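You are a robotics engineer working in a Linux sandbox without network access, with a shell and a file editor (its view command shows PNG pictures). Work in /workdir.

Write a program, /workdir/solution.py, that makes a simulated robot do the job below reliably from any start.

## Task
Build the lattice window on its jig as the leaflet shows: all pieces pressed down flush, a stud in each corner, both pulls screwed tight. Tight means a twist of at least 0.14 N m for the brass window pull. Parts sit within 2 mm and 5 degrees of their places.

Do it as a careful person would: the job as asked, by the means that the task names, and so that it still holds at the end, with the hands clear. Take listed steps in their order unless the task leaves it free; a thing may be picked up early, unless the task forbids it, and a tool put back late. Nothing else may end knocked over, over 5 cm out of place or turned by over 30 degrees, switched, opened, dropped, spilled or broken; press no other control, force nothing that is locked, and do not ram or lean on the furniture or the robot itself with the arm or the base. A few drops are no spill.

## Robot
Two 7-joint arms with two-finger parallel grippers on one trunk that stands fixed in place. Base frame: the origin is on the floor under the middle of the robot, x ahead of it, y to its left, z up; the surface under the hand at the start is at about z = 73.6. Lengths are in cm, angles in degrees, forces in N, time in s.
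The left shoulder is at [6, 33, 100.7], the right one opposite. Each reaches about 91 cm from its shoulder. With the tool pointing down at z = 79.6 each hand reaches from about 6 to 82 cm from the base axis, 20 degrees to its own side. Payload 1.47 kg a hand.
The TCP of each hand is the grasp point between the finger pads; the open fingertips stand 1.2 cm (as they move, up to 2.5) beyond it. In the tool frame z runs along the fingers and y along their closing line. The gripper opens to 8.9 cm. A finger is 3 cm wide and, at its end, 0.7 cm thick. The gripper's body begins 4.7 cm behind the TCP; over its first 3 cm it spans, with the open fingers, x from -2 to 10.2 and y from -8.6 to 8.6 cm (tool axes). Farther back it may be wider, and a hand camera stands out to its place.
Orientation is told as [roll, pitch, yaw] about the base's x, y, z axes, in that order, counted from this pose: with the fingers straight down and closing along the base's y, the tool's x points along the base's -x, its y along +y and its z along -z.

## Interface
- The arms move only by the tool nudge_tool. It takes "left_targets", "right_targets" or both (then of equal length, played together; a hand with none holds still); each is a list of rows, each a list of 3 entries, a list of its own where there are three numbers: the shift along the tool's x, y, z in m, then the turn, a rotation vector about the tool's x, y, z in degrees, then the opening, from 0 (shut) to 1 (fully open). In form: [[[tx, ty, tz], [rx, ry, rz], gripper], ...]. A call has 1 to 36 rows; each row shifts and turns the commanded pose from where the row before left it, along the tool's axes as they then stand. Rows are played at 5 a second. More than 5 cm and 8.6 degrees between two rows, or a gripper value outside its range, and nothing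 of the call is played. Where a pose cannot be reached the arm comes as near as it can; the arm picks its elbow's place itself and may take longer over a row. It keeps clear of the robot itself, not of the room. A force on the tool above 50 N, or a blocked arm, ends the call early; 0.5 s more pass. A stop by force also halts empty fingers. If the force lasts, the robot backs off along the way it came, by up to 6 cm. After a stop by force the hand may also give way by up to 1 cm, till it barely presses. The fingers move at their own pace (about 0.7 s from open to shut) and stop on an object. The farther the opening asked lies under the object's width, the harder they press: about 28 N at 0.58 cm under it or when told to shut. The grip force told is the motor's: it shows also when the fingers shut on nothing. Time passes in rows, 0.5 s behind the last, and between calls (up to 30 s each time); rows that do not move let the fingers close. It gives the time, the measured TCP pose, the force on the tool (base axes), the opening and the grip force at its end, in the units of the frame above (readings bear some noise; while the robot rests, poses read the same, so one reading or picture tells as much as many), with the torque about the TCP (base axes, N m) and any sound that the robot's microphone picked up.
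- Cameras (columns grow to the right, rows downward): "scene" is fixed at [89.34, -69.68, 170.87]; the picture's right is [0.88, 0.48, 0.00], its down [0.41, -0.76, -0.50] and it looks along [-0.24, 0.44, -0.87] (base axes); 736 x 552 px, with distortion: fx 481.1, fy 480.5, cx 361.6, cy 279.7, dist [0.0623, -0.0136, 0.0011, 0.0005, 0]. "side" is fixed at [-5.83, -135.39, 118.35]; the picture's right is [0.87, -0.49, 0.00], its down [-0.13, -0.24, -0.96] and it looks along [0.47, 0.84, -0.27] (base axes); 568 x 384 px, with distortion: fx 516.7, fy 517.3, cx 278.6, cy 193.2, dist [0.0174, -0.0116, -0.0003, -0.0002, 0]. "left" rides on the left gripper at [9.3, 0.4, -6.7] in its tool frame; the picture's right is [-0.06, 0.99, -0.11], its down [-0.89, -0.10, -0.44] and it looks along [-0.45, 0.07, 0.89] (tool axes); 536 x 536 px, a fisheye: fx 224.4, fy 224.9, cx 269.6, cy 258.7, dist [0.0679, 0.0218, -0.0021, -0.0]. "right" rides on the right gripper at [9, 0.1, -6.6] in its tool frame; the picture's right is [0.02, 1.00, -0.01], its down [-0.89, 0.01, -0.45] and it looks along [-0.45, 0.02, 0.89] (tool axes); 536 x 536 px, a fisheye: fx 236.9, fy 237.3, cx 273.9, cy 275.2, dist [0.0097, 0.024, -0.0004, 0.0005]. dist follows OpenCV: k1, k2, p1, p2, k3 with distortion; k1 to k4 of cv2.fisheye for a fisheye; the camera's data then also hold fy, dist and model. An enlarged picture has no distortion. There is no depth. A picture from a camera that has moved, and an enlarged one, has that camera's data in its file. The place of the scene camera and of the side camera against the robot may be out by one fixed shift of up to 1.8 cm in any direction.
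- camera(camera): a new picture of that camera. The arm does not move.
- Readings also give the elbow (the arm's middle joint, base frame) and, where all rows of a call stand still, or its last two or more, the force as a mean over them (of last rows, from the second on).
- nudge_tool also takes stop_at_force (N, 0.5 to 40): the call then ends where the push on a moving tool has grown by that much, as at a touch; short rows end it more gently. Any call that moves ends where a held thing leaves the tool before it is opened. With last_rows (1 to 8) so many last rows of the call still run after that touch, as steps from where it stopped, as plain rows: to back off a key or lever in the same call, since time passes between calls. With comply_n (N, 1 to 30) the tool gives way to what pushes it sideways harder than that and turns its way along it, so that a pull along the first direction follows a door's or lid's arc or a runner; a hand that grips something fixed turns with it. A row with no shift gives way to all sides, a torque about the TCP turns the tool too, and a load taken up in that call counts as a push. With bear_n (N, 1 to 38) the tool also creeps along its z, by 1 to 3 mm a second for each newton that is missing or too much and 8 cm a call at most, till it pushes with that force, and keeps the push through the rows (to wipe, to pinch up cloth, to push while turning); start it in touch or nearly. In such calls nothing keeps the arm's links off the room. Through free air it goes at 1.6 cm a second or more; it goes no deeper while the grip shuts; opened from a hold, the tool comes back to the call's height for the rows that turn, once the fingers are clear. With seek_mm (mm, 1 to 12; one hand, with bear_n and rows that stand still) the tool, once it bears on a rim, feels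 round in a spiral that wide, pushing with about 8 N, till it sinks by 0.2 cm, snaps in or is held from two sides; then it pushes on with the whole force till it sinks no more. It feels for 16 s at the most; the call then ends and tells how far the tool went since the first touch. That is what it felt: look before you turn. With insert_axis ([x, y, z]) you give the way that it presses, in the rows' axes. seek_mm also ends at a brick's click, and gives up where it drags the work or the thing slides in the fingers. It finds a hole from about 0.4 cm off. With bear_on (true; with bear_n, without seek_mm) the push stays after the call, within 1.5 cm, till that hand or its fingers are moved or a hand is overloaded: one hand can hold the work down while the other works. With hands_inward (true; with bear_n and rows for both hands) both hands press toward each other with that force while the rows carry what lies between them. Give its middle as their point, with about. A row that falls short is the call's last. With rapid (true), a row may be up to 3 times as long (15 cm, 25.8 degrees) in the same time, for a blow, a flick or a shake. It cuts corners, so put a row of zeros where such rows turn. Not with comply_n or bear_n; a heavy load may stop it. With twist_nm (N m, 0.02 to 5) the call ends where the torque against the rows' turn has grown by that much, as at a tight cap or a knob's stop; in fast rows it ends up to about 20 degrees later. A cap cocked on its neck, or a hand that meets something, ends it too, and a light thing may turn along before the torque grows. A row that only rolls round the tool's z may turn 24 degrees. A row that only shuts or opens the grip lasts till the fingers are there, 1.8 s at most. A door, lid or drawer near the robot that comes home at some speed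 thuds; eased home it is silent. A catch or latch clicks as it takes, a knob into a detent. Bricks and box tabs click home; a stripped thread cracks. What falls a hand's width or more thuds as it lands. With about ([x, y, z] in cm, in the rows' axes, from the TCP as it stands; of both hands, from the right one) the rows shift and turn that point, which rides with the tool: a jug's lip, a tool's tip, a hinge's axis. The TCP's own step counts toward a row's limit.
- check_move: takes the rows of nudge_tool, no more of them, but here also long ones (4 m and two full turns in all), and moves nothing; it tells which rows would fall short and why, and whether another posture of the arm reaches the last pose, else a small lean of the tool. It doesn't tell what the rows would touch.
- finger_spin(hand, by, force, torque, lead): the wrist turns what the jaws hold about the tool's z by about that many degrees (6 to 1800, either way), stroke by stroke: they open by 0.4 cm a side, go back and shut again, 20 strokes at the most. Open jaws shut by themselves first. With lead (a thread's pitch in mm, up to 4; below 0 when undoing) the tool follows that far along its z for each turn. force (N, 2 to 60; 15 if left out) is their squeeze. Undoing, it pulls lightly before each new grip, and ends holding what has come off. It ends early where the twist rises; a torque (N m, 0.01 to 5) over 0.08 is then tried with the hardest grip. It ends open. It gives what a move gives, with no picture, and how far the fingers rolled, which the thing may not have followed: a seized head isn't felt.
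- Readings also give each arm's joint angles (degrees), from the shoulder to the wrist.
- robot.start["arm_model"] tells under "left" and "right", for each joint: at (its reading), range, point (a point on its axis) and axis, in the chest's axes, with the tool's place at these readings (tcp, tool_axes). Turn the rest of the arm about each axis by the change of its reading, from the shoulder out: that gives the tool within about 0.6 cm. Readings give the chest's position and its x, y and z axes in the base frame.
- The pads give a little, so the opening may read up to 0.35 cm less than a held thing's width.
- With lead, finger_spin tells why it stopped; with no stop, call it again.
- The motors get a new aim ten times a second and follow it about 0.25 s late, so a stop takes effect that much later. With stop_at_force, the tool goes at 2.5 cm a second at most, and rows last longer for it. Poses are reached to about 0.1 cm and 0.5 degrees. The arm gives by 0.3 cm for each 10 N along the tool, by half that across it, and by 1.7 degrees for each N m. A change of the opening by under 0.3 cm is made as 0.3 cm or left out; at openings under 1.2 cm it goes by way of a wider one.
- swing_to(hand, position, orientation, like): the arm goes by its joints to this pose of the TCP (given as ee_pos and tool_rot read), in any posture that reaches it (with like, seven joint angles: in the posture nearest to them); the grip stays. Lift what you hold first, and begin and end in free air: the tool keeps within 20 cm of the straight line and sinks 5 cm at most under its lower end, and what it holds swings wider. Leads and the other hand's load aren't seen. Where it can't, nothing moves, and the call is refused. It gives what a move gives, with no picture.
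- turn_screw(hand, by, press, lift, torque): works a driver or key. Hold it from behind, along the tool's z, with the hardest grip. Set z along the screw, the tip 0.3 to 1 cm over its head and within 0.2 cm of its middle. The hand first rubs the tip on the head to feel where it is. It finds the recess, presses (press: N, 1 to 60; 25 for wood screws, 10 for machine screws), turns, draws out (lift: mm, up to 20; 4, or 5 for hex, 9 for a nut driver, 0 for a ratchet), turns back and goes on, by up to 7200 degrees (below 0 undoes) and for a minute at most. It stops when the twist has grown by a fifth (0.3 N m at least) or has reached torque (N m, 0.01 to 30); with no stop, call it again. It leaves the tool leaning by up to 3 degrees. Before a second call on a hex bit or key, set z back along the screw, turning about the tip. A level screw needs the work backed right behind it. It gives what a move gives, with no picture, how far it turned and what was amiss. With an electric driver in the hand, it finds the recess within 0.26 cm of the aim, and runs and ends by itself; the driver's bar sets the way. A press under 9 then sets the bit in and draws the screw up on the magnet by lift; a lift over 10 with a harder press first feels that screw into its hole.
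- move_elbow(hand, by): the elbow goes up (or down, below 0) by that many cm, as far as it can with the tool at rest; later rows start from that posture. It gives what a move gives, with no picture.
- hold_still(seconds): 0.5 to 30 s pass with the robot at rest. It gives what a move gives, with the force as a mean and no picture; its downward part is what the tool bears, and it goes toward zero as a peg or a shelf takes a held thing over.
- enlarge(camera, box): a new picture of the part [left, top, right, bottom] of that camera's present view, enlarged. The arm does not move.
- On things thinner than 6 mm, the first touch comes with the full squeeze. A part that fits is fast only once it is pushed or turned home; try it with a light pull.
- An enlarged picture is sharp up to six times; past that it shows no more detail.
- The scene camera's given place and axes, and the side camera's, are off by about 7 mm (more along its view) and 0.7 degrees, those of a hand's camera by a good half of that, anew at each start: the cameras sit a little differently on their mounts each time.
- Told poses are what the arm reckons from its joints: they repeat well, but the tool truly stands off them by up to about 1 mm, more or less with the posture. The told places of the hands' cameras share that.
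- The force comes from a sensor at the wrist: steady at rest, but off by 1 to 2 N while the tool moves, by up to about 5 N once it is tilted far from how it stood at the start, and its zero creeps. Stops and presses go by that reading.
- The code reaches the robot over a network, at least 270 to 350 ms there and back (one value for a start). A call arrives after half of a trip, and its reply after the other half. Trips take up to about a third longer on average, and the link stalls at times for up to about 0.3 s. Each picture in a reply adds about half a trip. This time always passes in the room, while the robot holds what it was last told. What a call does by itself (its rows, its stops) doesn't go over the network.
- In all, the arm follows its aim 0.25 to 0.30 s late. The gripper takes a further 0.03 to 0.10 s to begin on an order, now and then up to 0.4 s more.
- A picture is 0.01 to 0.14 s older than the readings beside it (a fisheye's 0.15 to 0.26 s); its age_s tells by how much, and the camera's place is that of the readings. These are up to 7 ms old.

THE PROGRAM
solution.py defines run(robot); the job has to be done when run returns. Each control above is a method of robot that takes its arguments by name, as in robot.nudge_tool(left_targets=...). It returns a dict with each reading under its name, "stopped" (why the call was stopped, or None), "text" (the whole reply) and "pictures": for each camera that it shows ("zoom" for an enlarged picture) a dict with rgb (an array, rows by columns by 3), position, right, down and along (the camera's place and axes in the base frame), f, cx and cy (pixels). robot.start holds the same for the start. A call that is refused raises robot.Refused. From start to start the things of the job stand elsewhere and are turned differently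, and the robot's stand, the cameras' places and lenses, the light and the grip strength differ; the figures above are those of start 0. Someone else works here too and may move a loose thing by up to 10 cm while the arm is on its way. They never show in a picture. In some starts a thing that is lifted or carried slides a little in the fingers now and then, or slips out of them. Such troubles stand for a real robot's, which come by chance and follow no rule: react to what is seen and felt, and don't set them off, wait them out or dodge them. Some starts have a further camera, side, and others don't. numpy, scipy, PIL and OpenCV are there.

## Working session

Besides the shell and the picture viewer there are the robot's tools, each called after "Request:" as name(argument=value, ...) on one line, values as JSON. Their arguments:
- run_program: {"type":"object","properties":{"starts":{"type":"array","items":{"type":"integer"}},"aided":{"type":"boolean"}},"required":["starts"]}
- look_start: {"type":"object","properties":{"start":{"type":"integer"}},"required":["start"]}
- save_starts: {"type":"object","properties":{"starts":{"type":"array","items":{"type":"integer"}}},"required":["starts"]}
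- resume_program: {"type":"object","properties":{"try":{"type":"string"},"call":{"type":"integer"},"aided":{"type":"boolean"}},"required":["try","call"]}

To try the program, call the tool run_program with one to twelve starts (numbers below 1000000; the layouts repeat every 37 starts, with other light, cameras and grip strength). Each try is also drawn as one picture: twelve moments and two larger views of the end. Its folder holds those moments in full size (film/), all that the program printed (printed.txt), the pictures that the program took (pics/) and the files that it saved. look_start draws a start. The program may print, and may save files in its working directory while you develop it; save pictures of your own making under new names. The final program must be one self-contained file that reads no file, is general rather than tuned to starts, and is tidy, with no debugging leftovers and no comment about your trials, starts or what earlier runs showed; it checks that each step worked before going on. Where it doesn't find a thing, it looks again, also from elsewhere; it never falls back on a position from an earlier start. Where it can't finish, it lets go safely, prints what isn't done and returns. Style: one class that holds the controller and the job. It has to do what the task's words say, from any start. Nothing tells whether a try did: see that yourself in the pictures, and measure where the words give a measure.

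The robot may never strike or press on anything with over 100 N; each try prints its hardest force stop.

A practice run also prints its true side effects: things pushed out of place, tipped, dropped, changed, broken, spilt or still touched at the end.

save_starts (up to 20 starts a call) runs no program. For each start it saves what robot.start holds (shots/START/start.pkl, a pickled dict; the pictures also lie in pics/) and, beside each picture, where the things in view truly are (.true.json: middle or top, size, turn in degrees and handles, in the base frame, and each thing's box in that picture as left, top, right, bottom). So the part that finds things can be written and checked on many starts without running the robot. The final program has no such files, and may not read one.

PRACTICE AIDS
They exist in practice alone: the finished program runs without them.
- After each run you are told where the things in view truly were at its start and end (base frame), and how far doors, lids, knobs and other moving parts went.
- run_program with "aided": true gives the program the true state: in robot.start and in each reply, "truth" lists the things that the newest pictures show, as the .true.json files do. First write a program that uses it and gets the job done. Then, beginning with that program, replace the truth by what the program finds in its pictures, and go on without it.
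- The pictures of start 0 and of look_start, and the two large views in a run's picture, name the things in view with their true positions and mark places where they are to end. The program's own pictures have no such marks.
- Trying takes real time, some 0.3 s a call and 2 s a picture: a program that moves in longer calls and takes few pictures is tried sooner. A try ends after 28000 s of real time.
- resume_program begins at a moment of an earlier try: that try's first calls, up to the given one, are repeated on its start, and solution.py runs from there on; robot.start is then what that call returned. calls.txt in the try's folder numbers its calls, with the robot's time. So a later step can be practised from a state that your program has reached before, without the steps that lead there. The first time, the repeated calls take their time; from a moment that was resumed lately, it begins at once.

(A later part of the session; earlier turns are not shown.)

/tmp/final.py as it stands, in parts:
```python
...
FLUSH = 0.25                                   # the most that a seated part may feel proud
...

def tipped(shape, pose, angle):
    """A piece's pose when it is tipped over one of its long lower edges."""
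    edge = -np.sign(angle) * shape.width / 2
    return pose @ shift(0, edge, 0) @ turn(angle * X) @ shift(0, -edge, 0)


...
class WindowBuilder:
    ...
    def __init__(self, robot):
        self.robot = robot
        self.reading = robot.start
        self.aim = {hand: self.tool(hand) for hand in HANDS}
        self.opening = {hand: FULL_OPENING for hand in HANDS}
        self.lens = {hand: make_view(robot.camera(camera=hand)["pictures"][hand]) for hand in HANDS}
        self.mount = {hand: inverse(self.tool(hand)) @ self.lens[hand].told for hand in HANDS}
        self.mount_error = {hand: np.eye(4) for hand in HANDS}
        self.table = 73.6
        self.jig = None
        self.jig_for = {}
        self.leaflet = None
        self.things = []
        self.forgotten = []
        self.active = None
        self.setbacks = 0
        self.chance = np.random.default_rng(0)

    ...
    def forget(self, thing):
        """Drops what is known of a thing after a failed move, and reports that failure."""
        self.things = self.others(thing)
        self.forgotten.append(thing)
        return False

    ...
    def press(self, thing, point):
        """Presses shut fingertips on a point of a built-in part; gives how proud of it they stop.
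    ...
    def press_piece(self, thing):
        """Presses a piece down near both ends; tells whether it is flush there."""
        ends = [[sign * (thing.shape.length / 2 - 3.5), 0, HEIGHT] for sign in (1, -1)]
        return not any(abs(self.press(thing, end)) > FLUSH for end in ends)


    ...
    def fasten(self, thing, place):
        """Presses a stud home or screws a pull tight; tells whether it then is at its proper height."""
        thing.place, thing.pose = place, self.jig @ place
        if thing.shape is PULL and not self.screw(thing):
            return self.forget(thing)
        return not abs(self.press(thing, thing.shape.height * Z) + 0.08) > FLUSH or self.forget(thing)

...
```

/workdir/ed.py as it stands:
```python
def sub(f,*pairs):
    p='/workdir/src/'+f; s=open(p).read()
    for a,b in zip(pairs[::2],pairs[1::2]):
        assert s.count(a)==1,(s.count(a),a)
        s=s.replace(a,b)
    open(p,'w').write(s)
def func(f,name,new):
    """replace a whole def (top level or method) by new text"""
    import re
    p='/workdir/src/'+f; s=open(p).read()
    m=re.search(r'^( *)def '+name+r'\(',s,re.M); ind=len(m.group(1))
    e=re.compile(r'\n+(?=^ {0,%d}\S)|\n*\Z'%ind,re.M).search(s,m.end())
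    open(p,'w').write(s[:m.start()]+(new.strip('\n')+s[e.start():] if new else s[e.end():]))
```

```bash
cd /workdir && cat > t31.py <<'E'
import glob,re,numpy as np
D=[]
for f in sorted(glob.glob('runs/0[4-6]*/printed.txt')):
    t=open(f).read()
    c=re.findall(r'calibrated (\w+) \[(.*?)\] (\S+)',t)
    if len(c)==2:
        a,b=[np.array(x[1].split(),float) for x in c]
        D.append((*(b-a),float(c[1][2])-float(c[0][2]),f[5:17]))
A=np.array([d[:4] for d in D]); print(len(A),A.mean(0).round(3),A.std(0).round(3))
for d in D:
    if abs(d[2])>0.09 or abs(d[3])>0.4: print(np.round(d[:4],2),d[4])
E
python3 t31.py; grep "press" runs/065_start167/printed.txt | cut -c1-100 | head -30; grep -h "lowered left 0.[6-9]" runs/0[56]*/printed.txt | wc -l; grep -h "plan long" runs/0[56]*/printed.txt | wc -l
```

```text
120 [ 0.011  0.017 -0.007 -0.034] [0.066 0.078 0.073 0.272]
[-0.02  0.06 -0.09 -0.33] 044_start55/
[-0.05  0.11 -0.13  0.03] 044_start56/
[0.02 0.02 0.01 0.43] 047_start20/
[ 0.01 -0.08 -0.37 -0.16] 047_start23/
[-0.1   0.22 -0.1   0.86] 047_start75/
[-0.03  0.34 -0.15  1.06] 047_start78/
[ 0.08  0.1  -0.03 -0.47] 050_start59/
[-0.11  0.02 -0.11 -0.22] 050_start79/
[-0.12  0.01 -0.1  -0.48] 053_start79/
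[ 0.01 -0.08  0.07 -0.45] 053_start83/
[ 0.01 -0.04  0.02 -0.55] 053_start84/
[ 0.1  -0.02  0.15  0.07] 053_start87/
[ 0.04  0.11 -0.12 -0.03] 055_start92/
[ 0.    0.08 -0.1  -0.42] 057_start116
[-0.13 -0.02 -0.05 -0.54] 057_start126
[-0.01  0.06 -0.12 -0.73] 057_start128
[ 0.02  0.09 -0.11  0.54] 057_start135
[-0.06  0.06 -0.1   0.44] 059_start118
[ 0.19 -0.06  0.17 -0.07] 059_start122
[ 0.24 -0.03  0.17  0.33] 061_start124
[0.09 0.16 0.23 0.03] 061_start127
[ 0.   -0.03  0.09 -0.45] 061_start134
[-0.09  0.18  0.04  0.42] 064_start150
[-0.06 -0.08 -0.11 -0.09] 064_start156
[0.02 0.08 0.   0.45] 065_start161
[0.13 0.04 0.18 0.25] 065_start167
[-0.02  0.   -0.05 -0.56] 065_start171
[307]   press left [-9.8 11.5  1.8] pitch 0.0 proud -0.29 [-0.1, -0.1, 0.3] None
[1051]   press left [-9.8  13.8   3.25] pitch 0.0 proud -0.15 [0.1, 0.3, 1.2] None
[1111]   press right [ -9.8  -13.8    3.25] pitch 0.0 proud -0.11 [0.7, -0.2, 0.4] None
[1182]   press left [ 9.8  13.8   3.25] pitch 10.0 proud -0.09 [0.1, -0.5, 1.6] None
[1236]   press left [  9.8  -13.8    3.25] pitch 30.0 proud -0.04 [-0.7, 0.3, 2.2] None
[1458]   press left [ 0.  13.8  4.1] pitch 0.0 proud -0.0 [-0.5, 0.0, 1.3] None
[1694]   press right [  0.  -13.8   4.1] pitch 0.0 proud 0.02 [0.2, -0.8, 0.1] None
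30
502
```

```bash
cd /workdir && cat > /tmp/e.py <<'E'
from ed import *
sub('e_room.py','''def tipped(shape, pose, angle):''','''def seated(proud):
    """Whether a press that stopped so far over a part's proper top found it neither proud nor gone."""
    return not (proud > FLUSH or proud < -2 * FLUSH)


def tipped(shape, pose, angle):''')
sub('g_pieces.py',"return not any(abs(self.press(thing, end)) > FLUSH for end in ends)","return all(seated(self.press(thing, end)) for end in ends)")
sub('h_small.py',"return not abs(self.press(thing, thing.shape.height * Z) + 0.08) > FLUSH or self.forget(thing)","return seated(self.press(thing, thing.shape.height * Z) + 0.08) or self.forget(thing)")
E
PYTHONPATH=/workdir python3 /tmp/e.py; python3 final.py solution.py; grep -n "log(\|keep(\|# log\|_V\b\|\.index\|pickle\|open(" solution.py; sed -n 1,400p solution.py
```

```text
2079 lines; long: []
unused globals []
unknown self attrs set()
239:    tint = np.log(np.dstack([(red + 4) / (blue + 4), (red + 4) / (green + 4)]))
477:    images = [np.log(np.maximum(view.channels["white"] * ~view.masks["warm"], 90)) for view in views]
"""Builds the lattice window on its jig with a two-armed robot.

Lengths are in cm, angles in degrees and poses are 4 x 4 matrices. Every part
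is a set of convex solids, and is located by fitting its outline to the
pictures of the hand cameras.
"""
import contextlib
import functools
import itertools
import operator
from types import SimpleNamespace as Record

import cv2
import numpy as np
from scipy import ndimage
from scipy.optimize import linear_sum_assignment
from scipy.spatial.distance import cdist
from scipy.spatial.transform import Rotation

X, Y, Z = np.eye(3)
inverse = np.linalg.inv
norm = np.linalg.norm


# ---------------------------------------------------------------- geometry

def shift(x, y, z):
    pose = np.eye(4)
    pose[:3, 3] = x, y, z
    return pose


def turn(vector):
    """The pose that turns by a rotation vector."""
    pose = np.eye(4)
    pose[:3, :3] = cv2.Rodrigues(np.radians(np.asarray(vector, float)))[0]
    return pose


def turn_of(pose):
    return Rotation.from_matrix(pose[:3, :3]).as_rotvec(degrees=True)


def turn_between(a, b):
    """The smallest rotation vector that takes direction a to direction b."""
    axis = np.cross(a, b)
    angle = np.degrees(np.arctan2(norm(axis), np.dot(a, b)))
    if norm(axis) < 1e-9:
        axis = np.cross(a, X if abs(a[0]) < 0.9 else Y)
    return axis / norm(axis) * angle


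def angle_between(a, b):
    return norm(turn_between(a, b))


def heading(vector):
    return np.degrees(np.arctan2(vector[1], vector[0]))


def wrap(angle):
    return (angle + 180) % 360 - 180


def apply(pose, points):
    return np.asarray(points, float) @ pose[:3, :3].T + pose[:3, 3]


def raised(pose, height):
    return shift(0, 0, height) @ pose


def spun(pose, point, angle):
    """The pose turned about the upright through a point."""
    return shift(*point) @ turn(angle * Z) @ shift(*-point) @ pose


def nudged(pose, change):
    """The pose shifted and turned by six numbers, in its own axes."""
    return pose @ shift(*change[:3]) @ turn(change[3:6])


def blend(start, goal, count):
    """So many evenly spaced poses after start, the last of them the goal."""
    move, twist = goal[:3, 3] - start[:3, 3], turn_of(inverse(start) @ goal)
    return [shift(*move * k / count) @ start @ turn(twist * k / count) for k in range(1, count + 1)]


def spaced(start, goal, step):
    """Poses after start up to the goal, a step apart at the most; none if the two coincide."""
    return blend(start, goal, int(np.ceil(norm((goal - start)[:3, 3]) / step - 1e-6)))


def box(xs, ys, zs):
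    return np.array(list(itertools.product(xs, ys, zs)), float)


def lathe(*rings):
    """A round convex solid from (radius, height) rings."""
    angles = np.arange(20) * np.pi / 10
    return np.array([[r * np.cos(a), r * np.sin(a), z] for r, z in rings for a in angles])


# ---------------------------------------------------------------- the kit

HEIGHT = 1.8                                   # of every wooden piece
BOARD = 1.2                                    # the jig's board above the table
TABLE_END = 65                                 # to the left of the jig; a wall stands 10 cm beyond
FLUSH = 0.25                                   # the most that a seated part may feel proud
TIGHT = 0.22                                   # N m, well over the 0.14 that a pull needs
PLAIN = 0.7                                    # the score of a stud or pull that is surely seen
FAINT = 0.55                                   # enough of a score where one is expected
MOST_SETBACKS = 9                              # for one part, before the robot gives up
LONG_TEETH = (-11.0, -6.6, -2.2, 2.2, 6.6, 11.0)
SHORT_TEETH = (-6.9, -2.3, 2.3, 6.9)
RACK_HOLES = [(x, 0.0, 2.2) for x in (-12.5, -7.5, -2.5, 2.5, 7.5, 12.5)]


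def wooden(name, length, width, height, solids, teeth=()):
    """A wooden shape: origin under its middle, x along it, z up as it is built in."""
    return Record(name=name, length=length, width=width, height=height, solids=solids,
                  teeth=teeth, turned=False, material="warm", spacing=0.4)


def piece(name, length, width):
    """A half-lapped piece; the long ones have their teeth on top, the short ones below."""
    teeth, back, crest = (LONG_TEETH, 0, HEIGHT) if length > 25 else (SHORT_TEETH, HEIGHT, 0)
    half, sides = (teeth[1] - teeth[0]) / 2 - 0.62, (-width / 2, width / 2)
    shoulder = crest + 0.2 * np.sign(back - crest)
    solids = [box((-length / 2, length / 2), sides, (back, HEIGHT / 2))]
    solids += [np.vstack([box((x - half, x + half), sides, (HEIGHT / 2, shoulder)),
                          box((x - half + 0.2, x + half - 0.2), sides, (crest,))]) for x in teeth]
    return wooden(name, length, width, HEIGHT, solids, teeth)


def turned(name, material, width, pin, head, depths, *sections):
    """A stud or pull: origin at the tip of its pin, z towards its head."""
    return Record(name=name, material=material, width=width, pin=pin, head=head,
                  grips=list(itertools.product((0, -0.9, 0.9), depths)),
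                  height=sections[-1][-1][1], solids=[lathe(*rings) for rings in sections],
                  turned=True, spacing=0.2)


def corners_of(shape, pose):
    return apply(pose, np.vstack(shape.solids))


def guide(xs, ys, bevelled_xs, bevelled_ys):
    """The bevelled top of one of the jig's white guides."""
    return np.vstack([box(xs, ys, (0.5,)), box(bevelled_xs, bevelled_ys, (0.8,))])


LONG_FRAME = piece("long frame piece", 30, 2.4)
LONG_BAR = piece("long lattice bar", 30, 1.2)
SHORT_FRAME = piece("short frame piece", 22, 2.4)
SHORT_BAR = piece("short lattice bar", 22, 1.2)
PIECES = (LONG_FRAME, LONG_BAR, SHORT_FRAME, SHORT_BAR)
RACK = wooden("rack", 29, 3.6, 2.2, [box((-14.5, 14.5), (-1.8, 1.8), (0, 2.2))])
STUD = turned("stud", "dark", 1.6, 1.5, 2.0, (0.6, 0.33, 0.08),
              [(0.22, 0), (0.39, 0.3), (0.39, 1.5)],
              [(0.79, 1.5), (0.79, 2.45), (0.58, 2.8), (0.2, 2.95)])
PULL = turned("pull", "warm", 2.5, 0.8, 2.35, (0.75, 0.3),
              [(0.22, 0), (0.3, 0.1), (0.3, 0.8)], [(1.1, 0.8), (1.1, 1.0)],
              [(0.5, 1.0), (0.5, 1.6)], [(1.02, 1.6), (1.26, 1.85), (1.26, 2.85), (1.02, 3.1)])

MOUTHS = [Record(solids=[lathe((radius, 0))], material="dark", spacing=0.1) for radius in (0.31, 0.4, 0.47)]
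LEAFLET = [np.vstack([box((0.4,), (-21, 21), (0.6,)), box((17,), (-21, 21), (27,))])]

# The jig's frame: origin on the middle of its board, x along the short pieces.
QUARTER = [guide((0.62, 3.98), (10, 12), (0.92, 3.68), (10.3, 11.7)),
           guide((5.22, 8.58), (10, 12), (5.52, 8.28), (10.3, 11.7)),
           guide((11.02, 12.02), (8, 14), (11.32, 11.72), (8.3, 13.7))]
END_GUIDE = guide((-11, 11), (15.02, 16.02), (-10.7, 10.7), (15.32, 15.72))
GUIDES = Record(solids=[solid * [a, b, 1] for solid in QUARTER for a in (1, -1) for b in (1, -1)]
                + [END_GUIDE, END_GUIDE * [1, -1, 1]], material="white", spacing=0.4)

# The leaflet's steps in their order: a shape and its places in the jig's frame.
STEPS = [
    (LONG_FRAME, [shift(x, 0, 0) @ turn(90 * Z) for x in (9.8, -9.8)]),
    (LONG_BAR, [shift(x, 0, 0) @ turn(90 * Z) for x in (4.6, 0, -4.6)]),
    (SHORT_FRAME, [shift(0, y, 0) for y in (-13.8, 13.8)]),
    (SHORT_BAR, [shift(0, y, 0) for y in (-8.8, -4.4, 0, 4.4, 8.8)]),
    (STUD, [shift(x, y, HEIGHT - STUD.pin) for x in (9.8, -9.8) for y in (-13.8, 13.8)]),
    (PULL, [shift(0, y, HEIGHT - PULL.pin) for y in (-13.8, 13.8)]),
]


# ---------------------------------------------------------------- the hand

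HANDS = {"right": -1, "left": 1}
DOWN = np.diag([-1.0, 1, -1, 1])
FULL_OPENING = 8.9
PARKING = np.array([40, 38, 103])              # of the left hand; the right one's is mirrored


def tip_depth(opening):
    """How far the fingertips stand beyond the TCP."""
    return float(np.interp(opening, [0, 1.2, 2.4, 4, 6, 8.9], [2.41, 2.5, 2.5, 2.38, 2.1, 1.2]))


def tool_pose(position, yaw, pitch=0.0):
    """Fingers down; a positive pitch leans the wrist away from the camera's side."""
    return shift(*position) @ turn(yaw * Z) @ turn(pitch * Y) @ DOWN


def hand_solids(opening):
    """The fingers, their links and the gripper's body, in the tool's frame."""
    pad, tip = opening / 2, tip_depth(opening)
    finger = [box((-1.5, 1.5), (pad, pad + 0.7), (tip - 1.1, tip)),
              box((-1.5, 1.5), (pad, pad + 1.25), (tip - 4.3, tip - 1.1)),
              np.vstack([box((-1.5, 1.5), (pad, pad + 1.5), (tip - 4.3,)),
                         box((-1.0, 1.0), (pad, 6.3 + 0.26 * opening), (-6.5, tip - 7.4))])]
    body = np.vstack([box((-2.2, 2.2), (-5.4, 5.4), (-4.5,)), box((-3.3, 3.3), (-6, 6), (-13,))])
    return [solid * [1, side, 1] for solid in finger for side in (1, -1)] + [body]


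# ---------------------------------------------------------------- pictures

def camera_pose(picture):
    pose = shift(*picture["position"])
    axes = np.column_stack([picture["right"], picture["down"], picture["along"]])
    pose[:3, :3] = Rotation.from_matrix(axes).as_matrix()
    return pose


def make_view(picture):
    """A picture with its camera and a channel and a mask for each material."""
    rgb = cv2.GaussianBlur(picture["rgb"].astype(np.float32), (0, 0), 0.7)
    red, green, blue = cv2.split(rgb)
    high, low = rgb.max(2), rgb.min(2)
    grey = (low > 0.72 * high) & (low > 45)
    if grey.sum() < 100:
        grey = np.ones_like(grey)
    level = max(float(np.percentile(low[grey], 70)), 100.0)
    grey &= high <= max(250, np.percentile(high[grey], 5))
    grey &= low >= np.percentile(low[grey], 40)
    blue = blue * float(np.percentile(red[grey] / (blue[grey] + 1), 35))
    green = green * float(np.percentile(red[grey] / (green[grey] + 1), 35))
    tint = np.log(np.dstack([(red + 4) / (blue + 4), (red + 4) / (green + 4)]))
    warmth = (red - blue) / (red + blue + 25)
    channels = {"warm": red - blue, "white": low, "dark": -np.minimum(high, 0.8 * level)}
    bleached = np.clip((red - 244) / 8, 0, 1)
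    masks = {"warm": warmth > 0.13 - 0.115 * bleached, "dark": high < 0.27 * level}
    lens = {key: value for key, value in picture.items() if key != "rgb"}
    pose = camera_pose(picture)
    return Record(lens=lens, told=pose, pose=pose, rgb=rgb, level=level, tint=tint, channels=channels,
                  masks=masks, clear=np.ones(low.shape, bool))


def project(view, points, pose=None):
    """The pixels at which points of the base frame appear."""
    pose = view.pose if pose is None else pose
    x, y, z = np.moveaxis((np.asarray(points) - pose[:3, 3]) @ pose[:3, :3], -1, 0)
    lens = view.lens
    if lens.get("model") == "fisheye":
        radius = np.hypot(x, y) + 1e-9
        angle = np.minimum(np.arctan2(radius, z), 1.6)
        scale = angle * np.polyval([*lens["dist"][::-1], 1], angle ** 2) / radius
    else:
        scale = 1 / np.maximum(z, 0.05 * np.hypot(x, y) + 1e-6)
        if lens.get("model") == "radial":
            square = np.minimum((x * x + y * y) * scale ** 2, 2)
            scale = scale * (1 + square * (lens["dist"][0] + square * lens["dist"][1]))
    return np.stack([x * scale * lens["f"] + lens["cx"],
                     y * scale * lens.get("fy", lens["f"]) + lens["cy"]], -1)


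def sample(image, pixels):
    """An image's values at a list or grid of pixels; zero outside it."""
    pixels = np.asarray(pixels, np.float32)
    if pixels.size == 0:
        return np.zeros(pixels.shape[:-1], np.float32)
    values = cv2.remap(np.asarray(image, np.float32), pixels.reshape(len(pixels), -1, 2),
                       None, cv2.INTER_LINEAR)
    return values.reshape(pixels.shape[:-1] + image.shape[2:])


def grown(mask, pixels):
    disc = cv2.getStructuringElement(cv2.MORPH_ELLIPSE, (2 * pixels + 1, 2 * pixels + 1))
    return cv2.dilate(mask.astype(np.uint8), disc) > 0


def broad(mask, radius):
    """The parts of a mask into which discs of a radius fit, with a small margin."""
    core = cv2.distanceTransform(mask.astype(np.uint8), cv2.DIST_L2, 5) > radius
    return cv2.distanceTransform((~core).astype(np.uint8), cv2.DIST_L2, 5) < 1.05 * radius


def rim(view, solid, spacing):
    """Points along the outline of a convex solid, and the outline's direction at each."""
    rays = solid - view.pose[:3, 3]
    middle = (rays / norm(rays, axis=1, keepdims=True)).mean(0)
    local = rays @ turn(turn_between(Z, middle))[:3, :3]
    flat = local[:, :2] / np.maximum(local[:, 2:], 1e-3) * 1000
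    corners = solid[cv2.convexHull(flat.astype(np.float32), returnPoints=False).ravel()]
    sides = np.roll(corners, -1, 0) - corners
    counts = np.ceil(norm(sides, axis=1) / spacing + 1e-6).astype(int)
    side = np.repeat(np.arange(len(corners)), counts)
    steps = sides[side] / counts[side, None]
    index = np.arange(len(side)) - (np.cumsum(counts) - counts)[side]
    return corners[side] + steps * index[:, None], steps


def silhouette(view, solids, pose=np.eye(4)):
    mask = np.zeros(view.clear.shape, np.uint8)
    for solid in solids:
        pixels = project(view, rim(view, apply(pose, solid), 1.0)[0])
        cv2.fillPoly(mask, [np.round(pixels * 8).astype(np.int32)], 1, shift=3)
    return mask > 0


def within(view, solids, points):
    """Which points a view shows inside the outline of one of the convex solids."""
    rays = points - view.pose[:3, 3]
    inside = np.zeros(len(points), bool)
    for solid in solids:
        corners, sides = rim(view, solid, 100)
        walls = np.cross(corners - view.pose[:3, 3], sides)
        inside |= (rays @ walls.T > 0.003 * norm(walls, axis=1)).all(1)
    return inside


def match_outline(view, shape, pose, reach, hidden=None):
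    """Pairs points on a shape's outline with the picture's edges, within reach (cm) of them."""
    solids = [apply(pose, solid) for solid in shape.solids]
    rims = [rim(view, solid, shape.spacing) for solid in solids]
    steps = np.vstack([step for _, step in rims])
    points = np.vstack([start for start, _ in rims]) + steps / 2
    pixels = project(view, points)
    along = project(view, points + 0.05 * steps) - pixels
    normals = along[:, ::-1] * [1, -1] / (norm(along, axis=1, keepdims=True) + 1e-12)
    usable = view.clear if hidden is None else view.clear & ~hidden
    keep = sample(silhouette(view, solids), pixels + 2 * normals) < 0.5
    keep &= (sample(usable, pixels) > 0.99) & ~within(view, solids, points)
    points, pixels, normals = points[keep], pixels[keep], normals[keep]
    match = Record(view=view, points=points, pixels=pixels, normals=normals, sought=len(points))
    if not len(points):
        return match
    limit = np.clip(reach * view.lens["f"] / norm(points - view.pose[:3, 3], axis=1), 3, 60)
    offsets = np.arange(-np.ceil(limit.max()) - 2, np.ceil(limit.max()) + 2.1, 0.5)
    lines = pixels[:, None] + offsets[:, None] * normals[:, None]
    profile = sample(view.channels[shape.material], lines)
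    valid = sample(usable, lines) > 0.99
    drop = (profile[:, :-4] - profile[:, 4:]) * (valid[:, :-4] & valid[:, 4:])
    before, here, after = drop[:, :-2], drop[:, 1:-1], drop[:, 2:]
    offsets = offsets[3:-3]
    nearness = 1 - 0.6 * (offsets / limit[:, None]) ** 2
    score = here * nearness * ((here >= before) & (here >= after) & (nearness >= 0.4))
    row, best = np.arange(len(points)), score.argmax(1)
    before, here, after = before[row, best], here[row, best], after[row, best]
    offset = offsets[best] + 0.25 * (after - before) / np.maximum(2 * here - before - after, 1e-3)
    found = (score[row, best] > 0) & (here > max(7, 0.25 * np.percentile(here, 80)))
    match.points = apply(inverse(pose), points[found])
    match.pixels = (pixels + offset[:, None] * normals)[found]
    match.normals = normals[found]
    return match


def misses(match, pose, camera=None):
    """By how many pixels each matched point lies outside its edge."""
    pixels = project(match.view, apply(pose, match.points), camera)
    return ((pixels - match.pixels) * match.normals).sum(1)


def solve(residuals, values, spread, steps=3):
    """Robust least squares on pixel residuals; each value is expected within its spread of zero."""
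    values, spread = np.array(values, float), np.maximum(spread, 1e-4)
    for _ in range(steps):
        miss = residuals(values)
        if len(miss) < 6:
            break
        slopes = np.column_stack([(residuals(values + 1e-3 * step) - miss) * 1e3
                                  for step in np.eye(len(values))])
        scale = max(0.7, 1.5 * np.median(np.abs(miss)))
        weights = 0.2 / scale ** 2 / (1 + (miss / (2 * scale)) ** 2) ** 2
        normal = slopes.T @ (slopes * weights[:, None]) + np.diag(spread ** -2.0)
        values -= np.linalg.solve(normal, slopes.T @ (weights * miss) + values / spread ** 2)
    return values


def fit_outlines(sights, pose, spread, reaches):
    """Refines a pose from (view, shape, hidden mask) triples.

    Also gives the share of the visible outline that lies on edges.
    """
    change = np.zeros(7)

    def residuals(values):
        moved = nudged(pose, values)
        return np.concatenate([misses(match, moved) for match in matches]) + values[6]

    for reach in reaches:
        matches = [match_outline(view, shape, nudged(pose, change), reach, hidden)
                   for view, shape, hidden in sights]
        change = solve(residuals, change, [*spread, 0.15])
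    sought = max(sum(match.sought for match in matches), 15)
    return nudged(pose, change), (np.abs(residuals(change)) < 2.5).sum() / sought


# ---------------------------------------------------------------- finding things
```

```bash
cd /workdir && sed -n 400,622p solution.py; sed -n '/    def set_piece/,/    def relax/p;/    def lift_elbow/,/    def travel/p' solution.py
```

```text
# ---------------------------------------------------------------- finding things

def plan_grid(xs, ys, z, cell):
    """Points of a level plane; rows run along x and columns along y."""
    x, y = np.meshgrid(np.arange(*xs, cell), np.arange(*ys, cell), indexing="ij")
    return np.stack([x, y, np.full_like(x, z)], -1)


def find_jig(view, height):
    """Searches a view from above for the pattern of white guides on their dark board."""
    cell, half = 0.3, 70
    x, y = view.pose[:2, 3]
    guesses = []
    for z in height + np.array([-1.5, 0, 1.5]):
        grid = plan_grid((x - 42, x + 42), (y - 48, y + 48), z + 0.6, cell)
        plan = sample(view.channels["white"], project(view, grid))
        plan = cv2.morphologyEx(plan, cv2.MORPH_TOPHAT, np.ones((11, 11)))
        plan = cv2.GaussianBlur(plan, (0, 0), 1)
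        for yaw in range(-90, 90, 2):
            pattern = np.zeros((2 * half + 1,) * 2, np.float32)
            for solid in GUIDES.solids:
                corners = apply(turn(yaw * Z), solid)[:, 1::-1] / cell + half
                cv2.fillConvexPoly(pattern, cv2.convexHull(np.round(corners).astype(np.int32)), 1)
            scores = cv2.matchTemplate(plan, pattern, cv2.TM_CCOEFF)
            _, score, _, (column, row) = cv2.minMaxLoc(scores)
            guesses.append((score, *grid[row + half, column + half, :2], z, yaw))
    _, x, y, z, yaw = max(guesses)
    return fit_outlines([(view, GUIDES, None)], shift(x, y, z) @ turn(yaw * Z),
                        [1, 1, 2, 0.5, 0.5, 3], (0.8, 0.5, 0.3, 0.2))


def calibrate(views, jig, height_spread):
    """Finds the jig's pose and how a hand camera truly sits, from views of the guides."""
    values = np.zeros(11)

    def placed(values):
        return nudged(jig, [*values[6:9], 0, 0, values[9]])

    def residuals(values):
        return values[10] + np.concatenate(
            [misses(match, placed(values), nudged(match.view.told, values)) for match in matches])

    for reach in (1.0, 0.7, 0.4, 0.25, 0.15):
        for view in views:
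            view.pose = nudged(view.told, values)
        matches = [match_outline(view, GUIDES, placed(values), reach) for view in views]
        values = solve(residuals, values, [0.4] * 3 + [0.5] * 3 + [2, 2, height_spread, 3, 0.3])
    share = (np.abs(residuals(values)) < 1.5).sum() / max(sum(m.sought for m in matches), 1)
    return placed(values), nudged(np.eye(4), values), share


def agreement(views, images, grid):
    """The mean of per-view images at the points of a grid, and how many views see each point."""
    total, count = np.zeros(grid.shape[:-1], np.float32), np.zeros(grid.shape[:-1], np.float32)
    for view, image in zip(views, images):
        pixels = project(view, grid)
        seen = sample(view.clear, pixels) > 0.99
        total += seen * sample(image, pixels)
        count += seen
    return total / np.maximum(count, 1), count


def sweep(plan, yaws):
    """Yields a plan turned so that each yaw runs along its rows, with the way back."""
    side = int(np.hypot(*plan.shape)) + 2
    for yaw in yaws:
        cos, sin = np.cos(np.radians(yaw)), np.sin(np.radians(yaw))
        back = np.array([[sin, cos, 0], [cos, -sin, 0]])
        back[:, 2] = np.array(plan.shape[::-1]) / 2 - back[:, :2] @ [side / 2, side / 2]
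        flags = cv2.INTER_LINEAR | cv2.WARP_INVERSE_MAP
        yield yaw, cv2.warpAffine(plan, back, (side, side), flags=flags), back


def find_leaflet(views, jig):
    """The middle of the leaflet's lower edge, x pointing behind it; a long dark-to-white step."""
    cell, (x, y, z) = 0.3, jig[:3, 3]
    grid = plan_grid((x + 8, x + 38), (y - 55, y + 55), z - 0.8, cell)
    images = [np.log(np.maximum(view.channels["white"] * ~view.masks["warm"], 90)) for view in views]
    plan = sum(sign * agreement(views, images, grid + 0.5 * sign * X)[0] for sign in (1, -1))
    local = np.abs(apply(inverse(jig), grid))
    plan *= (np.abs(plan) < 1.2) & ((local[..., 0] > 13.5) | (local[..., 1] > 17))
    guesses = []
    for yaw, turned_plan, back in sweep(np.clip(plan, -0.4, 0.4), np.arange(60, 120, 0.75)):
        _, score, _, at = cv2.minMaxLoc(cv2.blur(turned_plan, (int(42 / cell), 2)))
        guesses.append((score, yaw, *(back @ [*at, 1])[::-1] * cell + grid[0, 0, :2]))
    score, yaw, x, y = max(guesses)
    return shift(x, y, z - BOARD) @ turn((yaw - 90) * Z) if score > 0.12 else None


def covered(view, things, material="warm"):
    """The part of a view that known things of a material fill."""
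    mask = np.zeros(view.clear.shape, bool)
    for thing in things:
        if thing.shape.material == material:
            mask |= silhouette(view, thing.shape.solids, thing.pose)
    return mask


def nearest(views, pose, count):
    return sorted(views, key=lambda view: norm((view.pose - pose)[:2, 3]))[:count]


def fill_of(views, shape, pose, others=()):
    """The share of a shape's silhouette that shows wood, leaving out where other wood is known."""
    masks = [silhouette(view, shape.solids, pose) & view.clear & ~grown(covered(view, others), 2)
             for view in views]
    wood = sum((mask & view.masks["warm"]).sum() for view, mask in zip(views, masks))
    return wood / max(sum(mask.sum() for mask in masks), 50)


def end_error(view, shape, pose, others):
    """Along how many cm of a piece's line a view shows wood beyond its ends, or none between them."""
    along = np.arange(-shape.length / 2 - 4.5, shape.length / 2 + 4.5, 0.1)
    pixels = project(view, apply(pose, np.outer(along, X) + HEIGHT / 2 * Z))
    wrong = view.masks["warm"] != silhouette(view, shape.solids, pose)
    return 0.1 * sample(wrong & view.clear & ~grown(covered(view, others), 3), pixels).sum()


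def rolled(shape, pose, quarters):
    """A piece's pose after it is rolled by quarter turns on the plane that it lies on."""
    height = shape.width if quarters % 2 else shape.height
    return pose @ shift(0, 0, height / 2) @ turn(90 * quarters * X) @ shift(0, 0, -shape.height / 2)


def quarters_of(pose):
    """By how many quarter turns a piece lies rolled."""
    return int(round(heading([pose[2, 2], pose[2, 1]]) / 90)) % 4


def fit_wooden(views, shape, pose, others, level=True, reaches=(0.8, 0.4, 0.2)):
    """Fits a wooden thing near a pose; gives the pose and a score from 0 to 1."""
    line = apply(pose, np.outer(np.linspace(-0.5, 0.5, 9) * shape.length, X))
    views = nearest([view for view in views if sample(view.clear, project(view, line)).mean() > 0.2], pose, 4)
    if not views:
        return pose, 0.0
    sights = [(view, shape, grown(covered(view, others), 1)) for view in views]
    spread = [1, 1, 0.05, 0.2, 0.1, 4] if level else [1, 1, 1, 12, 5, 5]
    pose, share = fit_outlines(sights, pose, spread, reaches)
    return pose, share * fill_of(views, shape, pose)


def wood_guesses(views, shapes, known, xs, ys, floor):
    """Places where rectangles of the shapes match unknown wood just above a floor, best first."""
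    cell = 0.2
    grid = plan_grid(xs, ys, floor + HEIGHT / 2, cell)
    unknown = [view.masks["warm"] & ~grown(covered(view, known), 2) for view in views]
    plan = agreement(views, [view.masks["warm"] for view in views], grid)[0] ** 3
    plan *= np.clip(4 * agreement(views, unknown, grid)[0], 0.2, 1)
    guesses = []
    for yaw, turned_plan, back in sweep(plan, np.arange(0, 180, 1.5)):
        for shape in shapes:
            length, width = int(shape.length / cell) | 1, int(shape.width / cell + 0.5) | 1
            inner, wider, longer = (cv2.boxFilter(turned_plan, -1, size, normalize=False) for size in
                                    ((length, width), (length, width + 8), (length + 14, width)))
            score = (inner / (length * width) - 0.8 * (wider - inner) / (8 * length)
                     - 0.5 * (longer - inner) / (14 * width))
            while True:
                _, best, _, (u, v) = cv2.minMaxLoc(score)
                if best < 0.2:
                    break
                score[max(v - 8, 0):v + 9, max(u - 60, 0):u + 61] = 0
                x, y = (back @ [u, v, 1])[::-1] * cell + grid[0, 0, :2]
                guesses.append((best, shape, shift(x, y, floor) @ turn(yaw * Z)))
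    return [guess[1:] for guess in sorted(guesses, key=lambda guess: -guess[0])]


def coincide(shape, pose, thing):
    """Whether a wooden shape at a pose would largely lie inside a known thing."""
    if thing.shape.turned:
        return False
    line = np.outer(np.linspace(-0.5, 0.5, 15) * shape.length, X) + shape.height / 2 * Z
    local = np.abs(apply(inverse(thing.pose) @ pose, line) - thing.shape.height / 2 * Z)
    return (local < [thing.shape.length / 2, thing.shape.width / 2 + 0.5, 1.4]).all(1).mean() > 0.35


def unmoved(thing, earlier):
    """Whether a piece lies upright just where it lay before."""
    ends = np.outer([-0.5, 0.5], thing.shape.length * X)
    local = np.abs(apply(inverse(earlier.pose) @ thing.pose, ends))
    return (np.abs(local - ends[1]) < [0.5, 0.25, 0.3]).all() and not quarters_of(earlier.pose)


def find_wooden(views, wanted, known, xs, ys, floor, level, enough):
    """Finds as many of the wanted wooden shapes as the views show, level or lying anyhow."""
    wanted, found, tried = list(wanted), [], []
    shapes = list({shape.name: shape for shape in wanted}.values())
    for shape, guess in wood_guesses(views, shapes, known, xs, ys, floor) if wanted else []:
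        spare = [index for index, other in enumerate(wanted) if other is shape]
        rivals = known + found + [thing for thing in tried if thing.shape is shape]
        if not spare or len(tried) > 5 or any(coincide(shape, guess, thing) for thing in rivals):
            continue
        reaches = (0.8, 0.4, 0.2) if level else (1.2, 0.9, 0.6, 0.4, 0.2)
        fits = [fit_wooden(views, shape, rolled(shape, guess, quarters), known + found, level, reaches)
                for quarters in ([0] if level or shape is RACK else np.arange(0, 4, 0.5))]
        pose, score = max(fits, key=lambda fit: fit[1] - 0.03 * bool(quarters_of(fit[0])))
        taken = any(coincide(shape, pose, thing) for thing in known + found)
        if score > enough and not taken:
            found.append(Record(shape=shape, pose=pose, place=None))
            del wanted[spare[0]]
        else:
            tried.append(Record(shape=shape, pose=guess))
    return found


def yellowness(view, things):
    """How much yellower each pixel on a wooden thing's top is than that wood; NaN elsewhere."""
    image = np.full(view.clear.shape, np.nan)
    for shape, pose in [(thing.shape, thing.pose) for thing in things if not thing.shape.turned]:
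        face = box((-0.5, 0.5), (-0.5, 0.5), (1,)) * [shape.length - 0.3, shape.width - 0.3, shape.height]
        top = silhouette(view, [face], pose) & view.clear & view.masks["warm"]
        if top.sum() > 50 and not quarters_of(pose):
            yellow = view.tint[top] @ [1, -3]
            image[top] = np.fmin(image[top], yellow - np.median(yellow))
    return image


def screens(thing, view, point):
    """Whether a loose wooden thing stands before a point rather than behind it."""
    half = np.array([thing.shape.length, thing.shape.width, thing.shape.height]) / 2
    point, camera = apply(inverse(thing.pose), [point, view.pose[:3, 3]]) - half * Z
    return thing.place is None and ((np.abs(point) > half) & (camera * np.sign(point) < half)).any()


    def lift_elbow(self, hand):
        """Brings an elbow that has drifted sideways back up, so that it can't swing out to the wall."""
        for _ in range(3):
            if abs(self.reading[hand + "_joint angles"][2]) > 40:
                with contextlib.suppress(self.robot.Refused):
                    self.reading = self.robot.move_elbow(hand=hand, by=30)

    def travel(self, hand, goal, clearance=9.0, step=3.5, load=()):
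    def set_piece(self, thing, plan):
        """Carries a held piece over its place, lines it up by sight, lowers it and lets go."""
        hand, hold, shape = plan.grasp.hand, plan.grasp.hold, thing.shape
        long = shape.length > 25
        hover = 1.6 if long else 2.4
        over = raised(self.jig @ plan.target @ hold, hover + 2)
        if self.travel(hand, over, step=3.0, load=corners_of(shape, inverse(hold))):
            return False
        for attempt in range(3):
            if not self.holds(plan.grasp):
                return False
            view = self.look(hand)
            hold = self.sight_held_piece(hand, view, thing, plan.grasp.hold)
            thing.pose = view.tool @ inverse(hold)
            stray = self.chance.uniform(-0.1, 0.1, 2) * (attempt + self.setbacks > 1)
            goal = self.sight_jig(view, ~view.clear) @ shift(*stray, 0) @ plan.target @ hold
            self.settle(hand, raised(goal, hover))
            if not self.holds(plan.grasp):
                return False
            self.line(hand, raised(goal, -0.1), 0.2, stop_at_force=8 if long else 5)
            left = (self.tool(hand) - goal)[2, 3] if long else self.seek(hand, goal, 0.3)
            if left < 0.6 or attempt == 2:
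                break
            self.line(hand, raised(goal, hover + 1), 1.0, rest=2)
        held = self.holds(plan.grasp)
        self.release(hand, shape.width + (1.5 if plan.lean else 0.9))
        if held:
            thing.place, thing.pose = plan.place, self.jig @ plan.target
            self.place_jig(self.jig)
        return held

    def seek(self, hand, goal, enough):
        """Bears down and feels round until a held part sinks in; gives the height left to the goal."""
        idle, down = self.force(hand), (-goal[2, :3]).tolist()
        for _ in range(3):
            offset = (self.tool(hand) - goal)[:3, 3]
            if offset[2] > enough and norm(offset[:2]) < 0.8:
                if not self.play(hand, [self.aim[hand]] * 2, bear_n=8, seek_mm=5, insert_axis=down):
                    self.relax(hand, idle)
        return (self.tool(hand) - goal)[2, 3]

    def relax(self, hand, idle):
```

```bash
cd /workdir && cat > /tmp/e.py <<'E'
from ed import *
sub('b_models.py','''TABLE_END = 65 ''','''ROUGH_TABLE = 73.6                             # for the first look; the true height is found by touch
TABLE_END = 65 ''')
sub('f_control.py',"self.table = 73.6","self.table = ROUGH_TABLE")
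E
PYTHONPATH=/workdir python3 /tmp/e.py; python3 final.py solution.py; python3 -c "import solution; print(solution.run)"; cp solution.py final_candidate.py; md5sum solution.py
```

```text
2080 lines; long: []
unused globals []
unknown self attrs set()
<function run at 0x7fe82dcf84a0>
e3feb4a2797e7696affff820c7b0e854  solution.py
```

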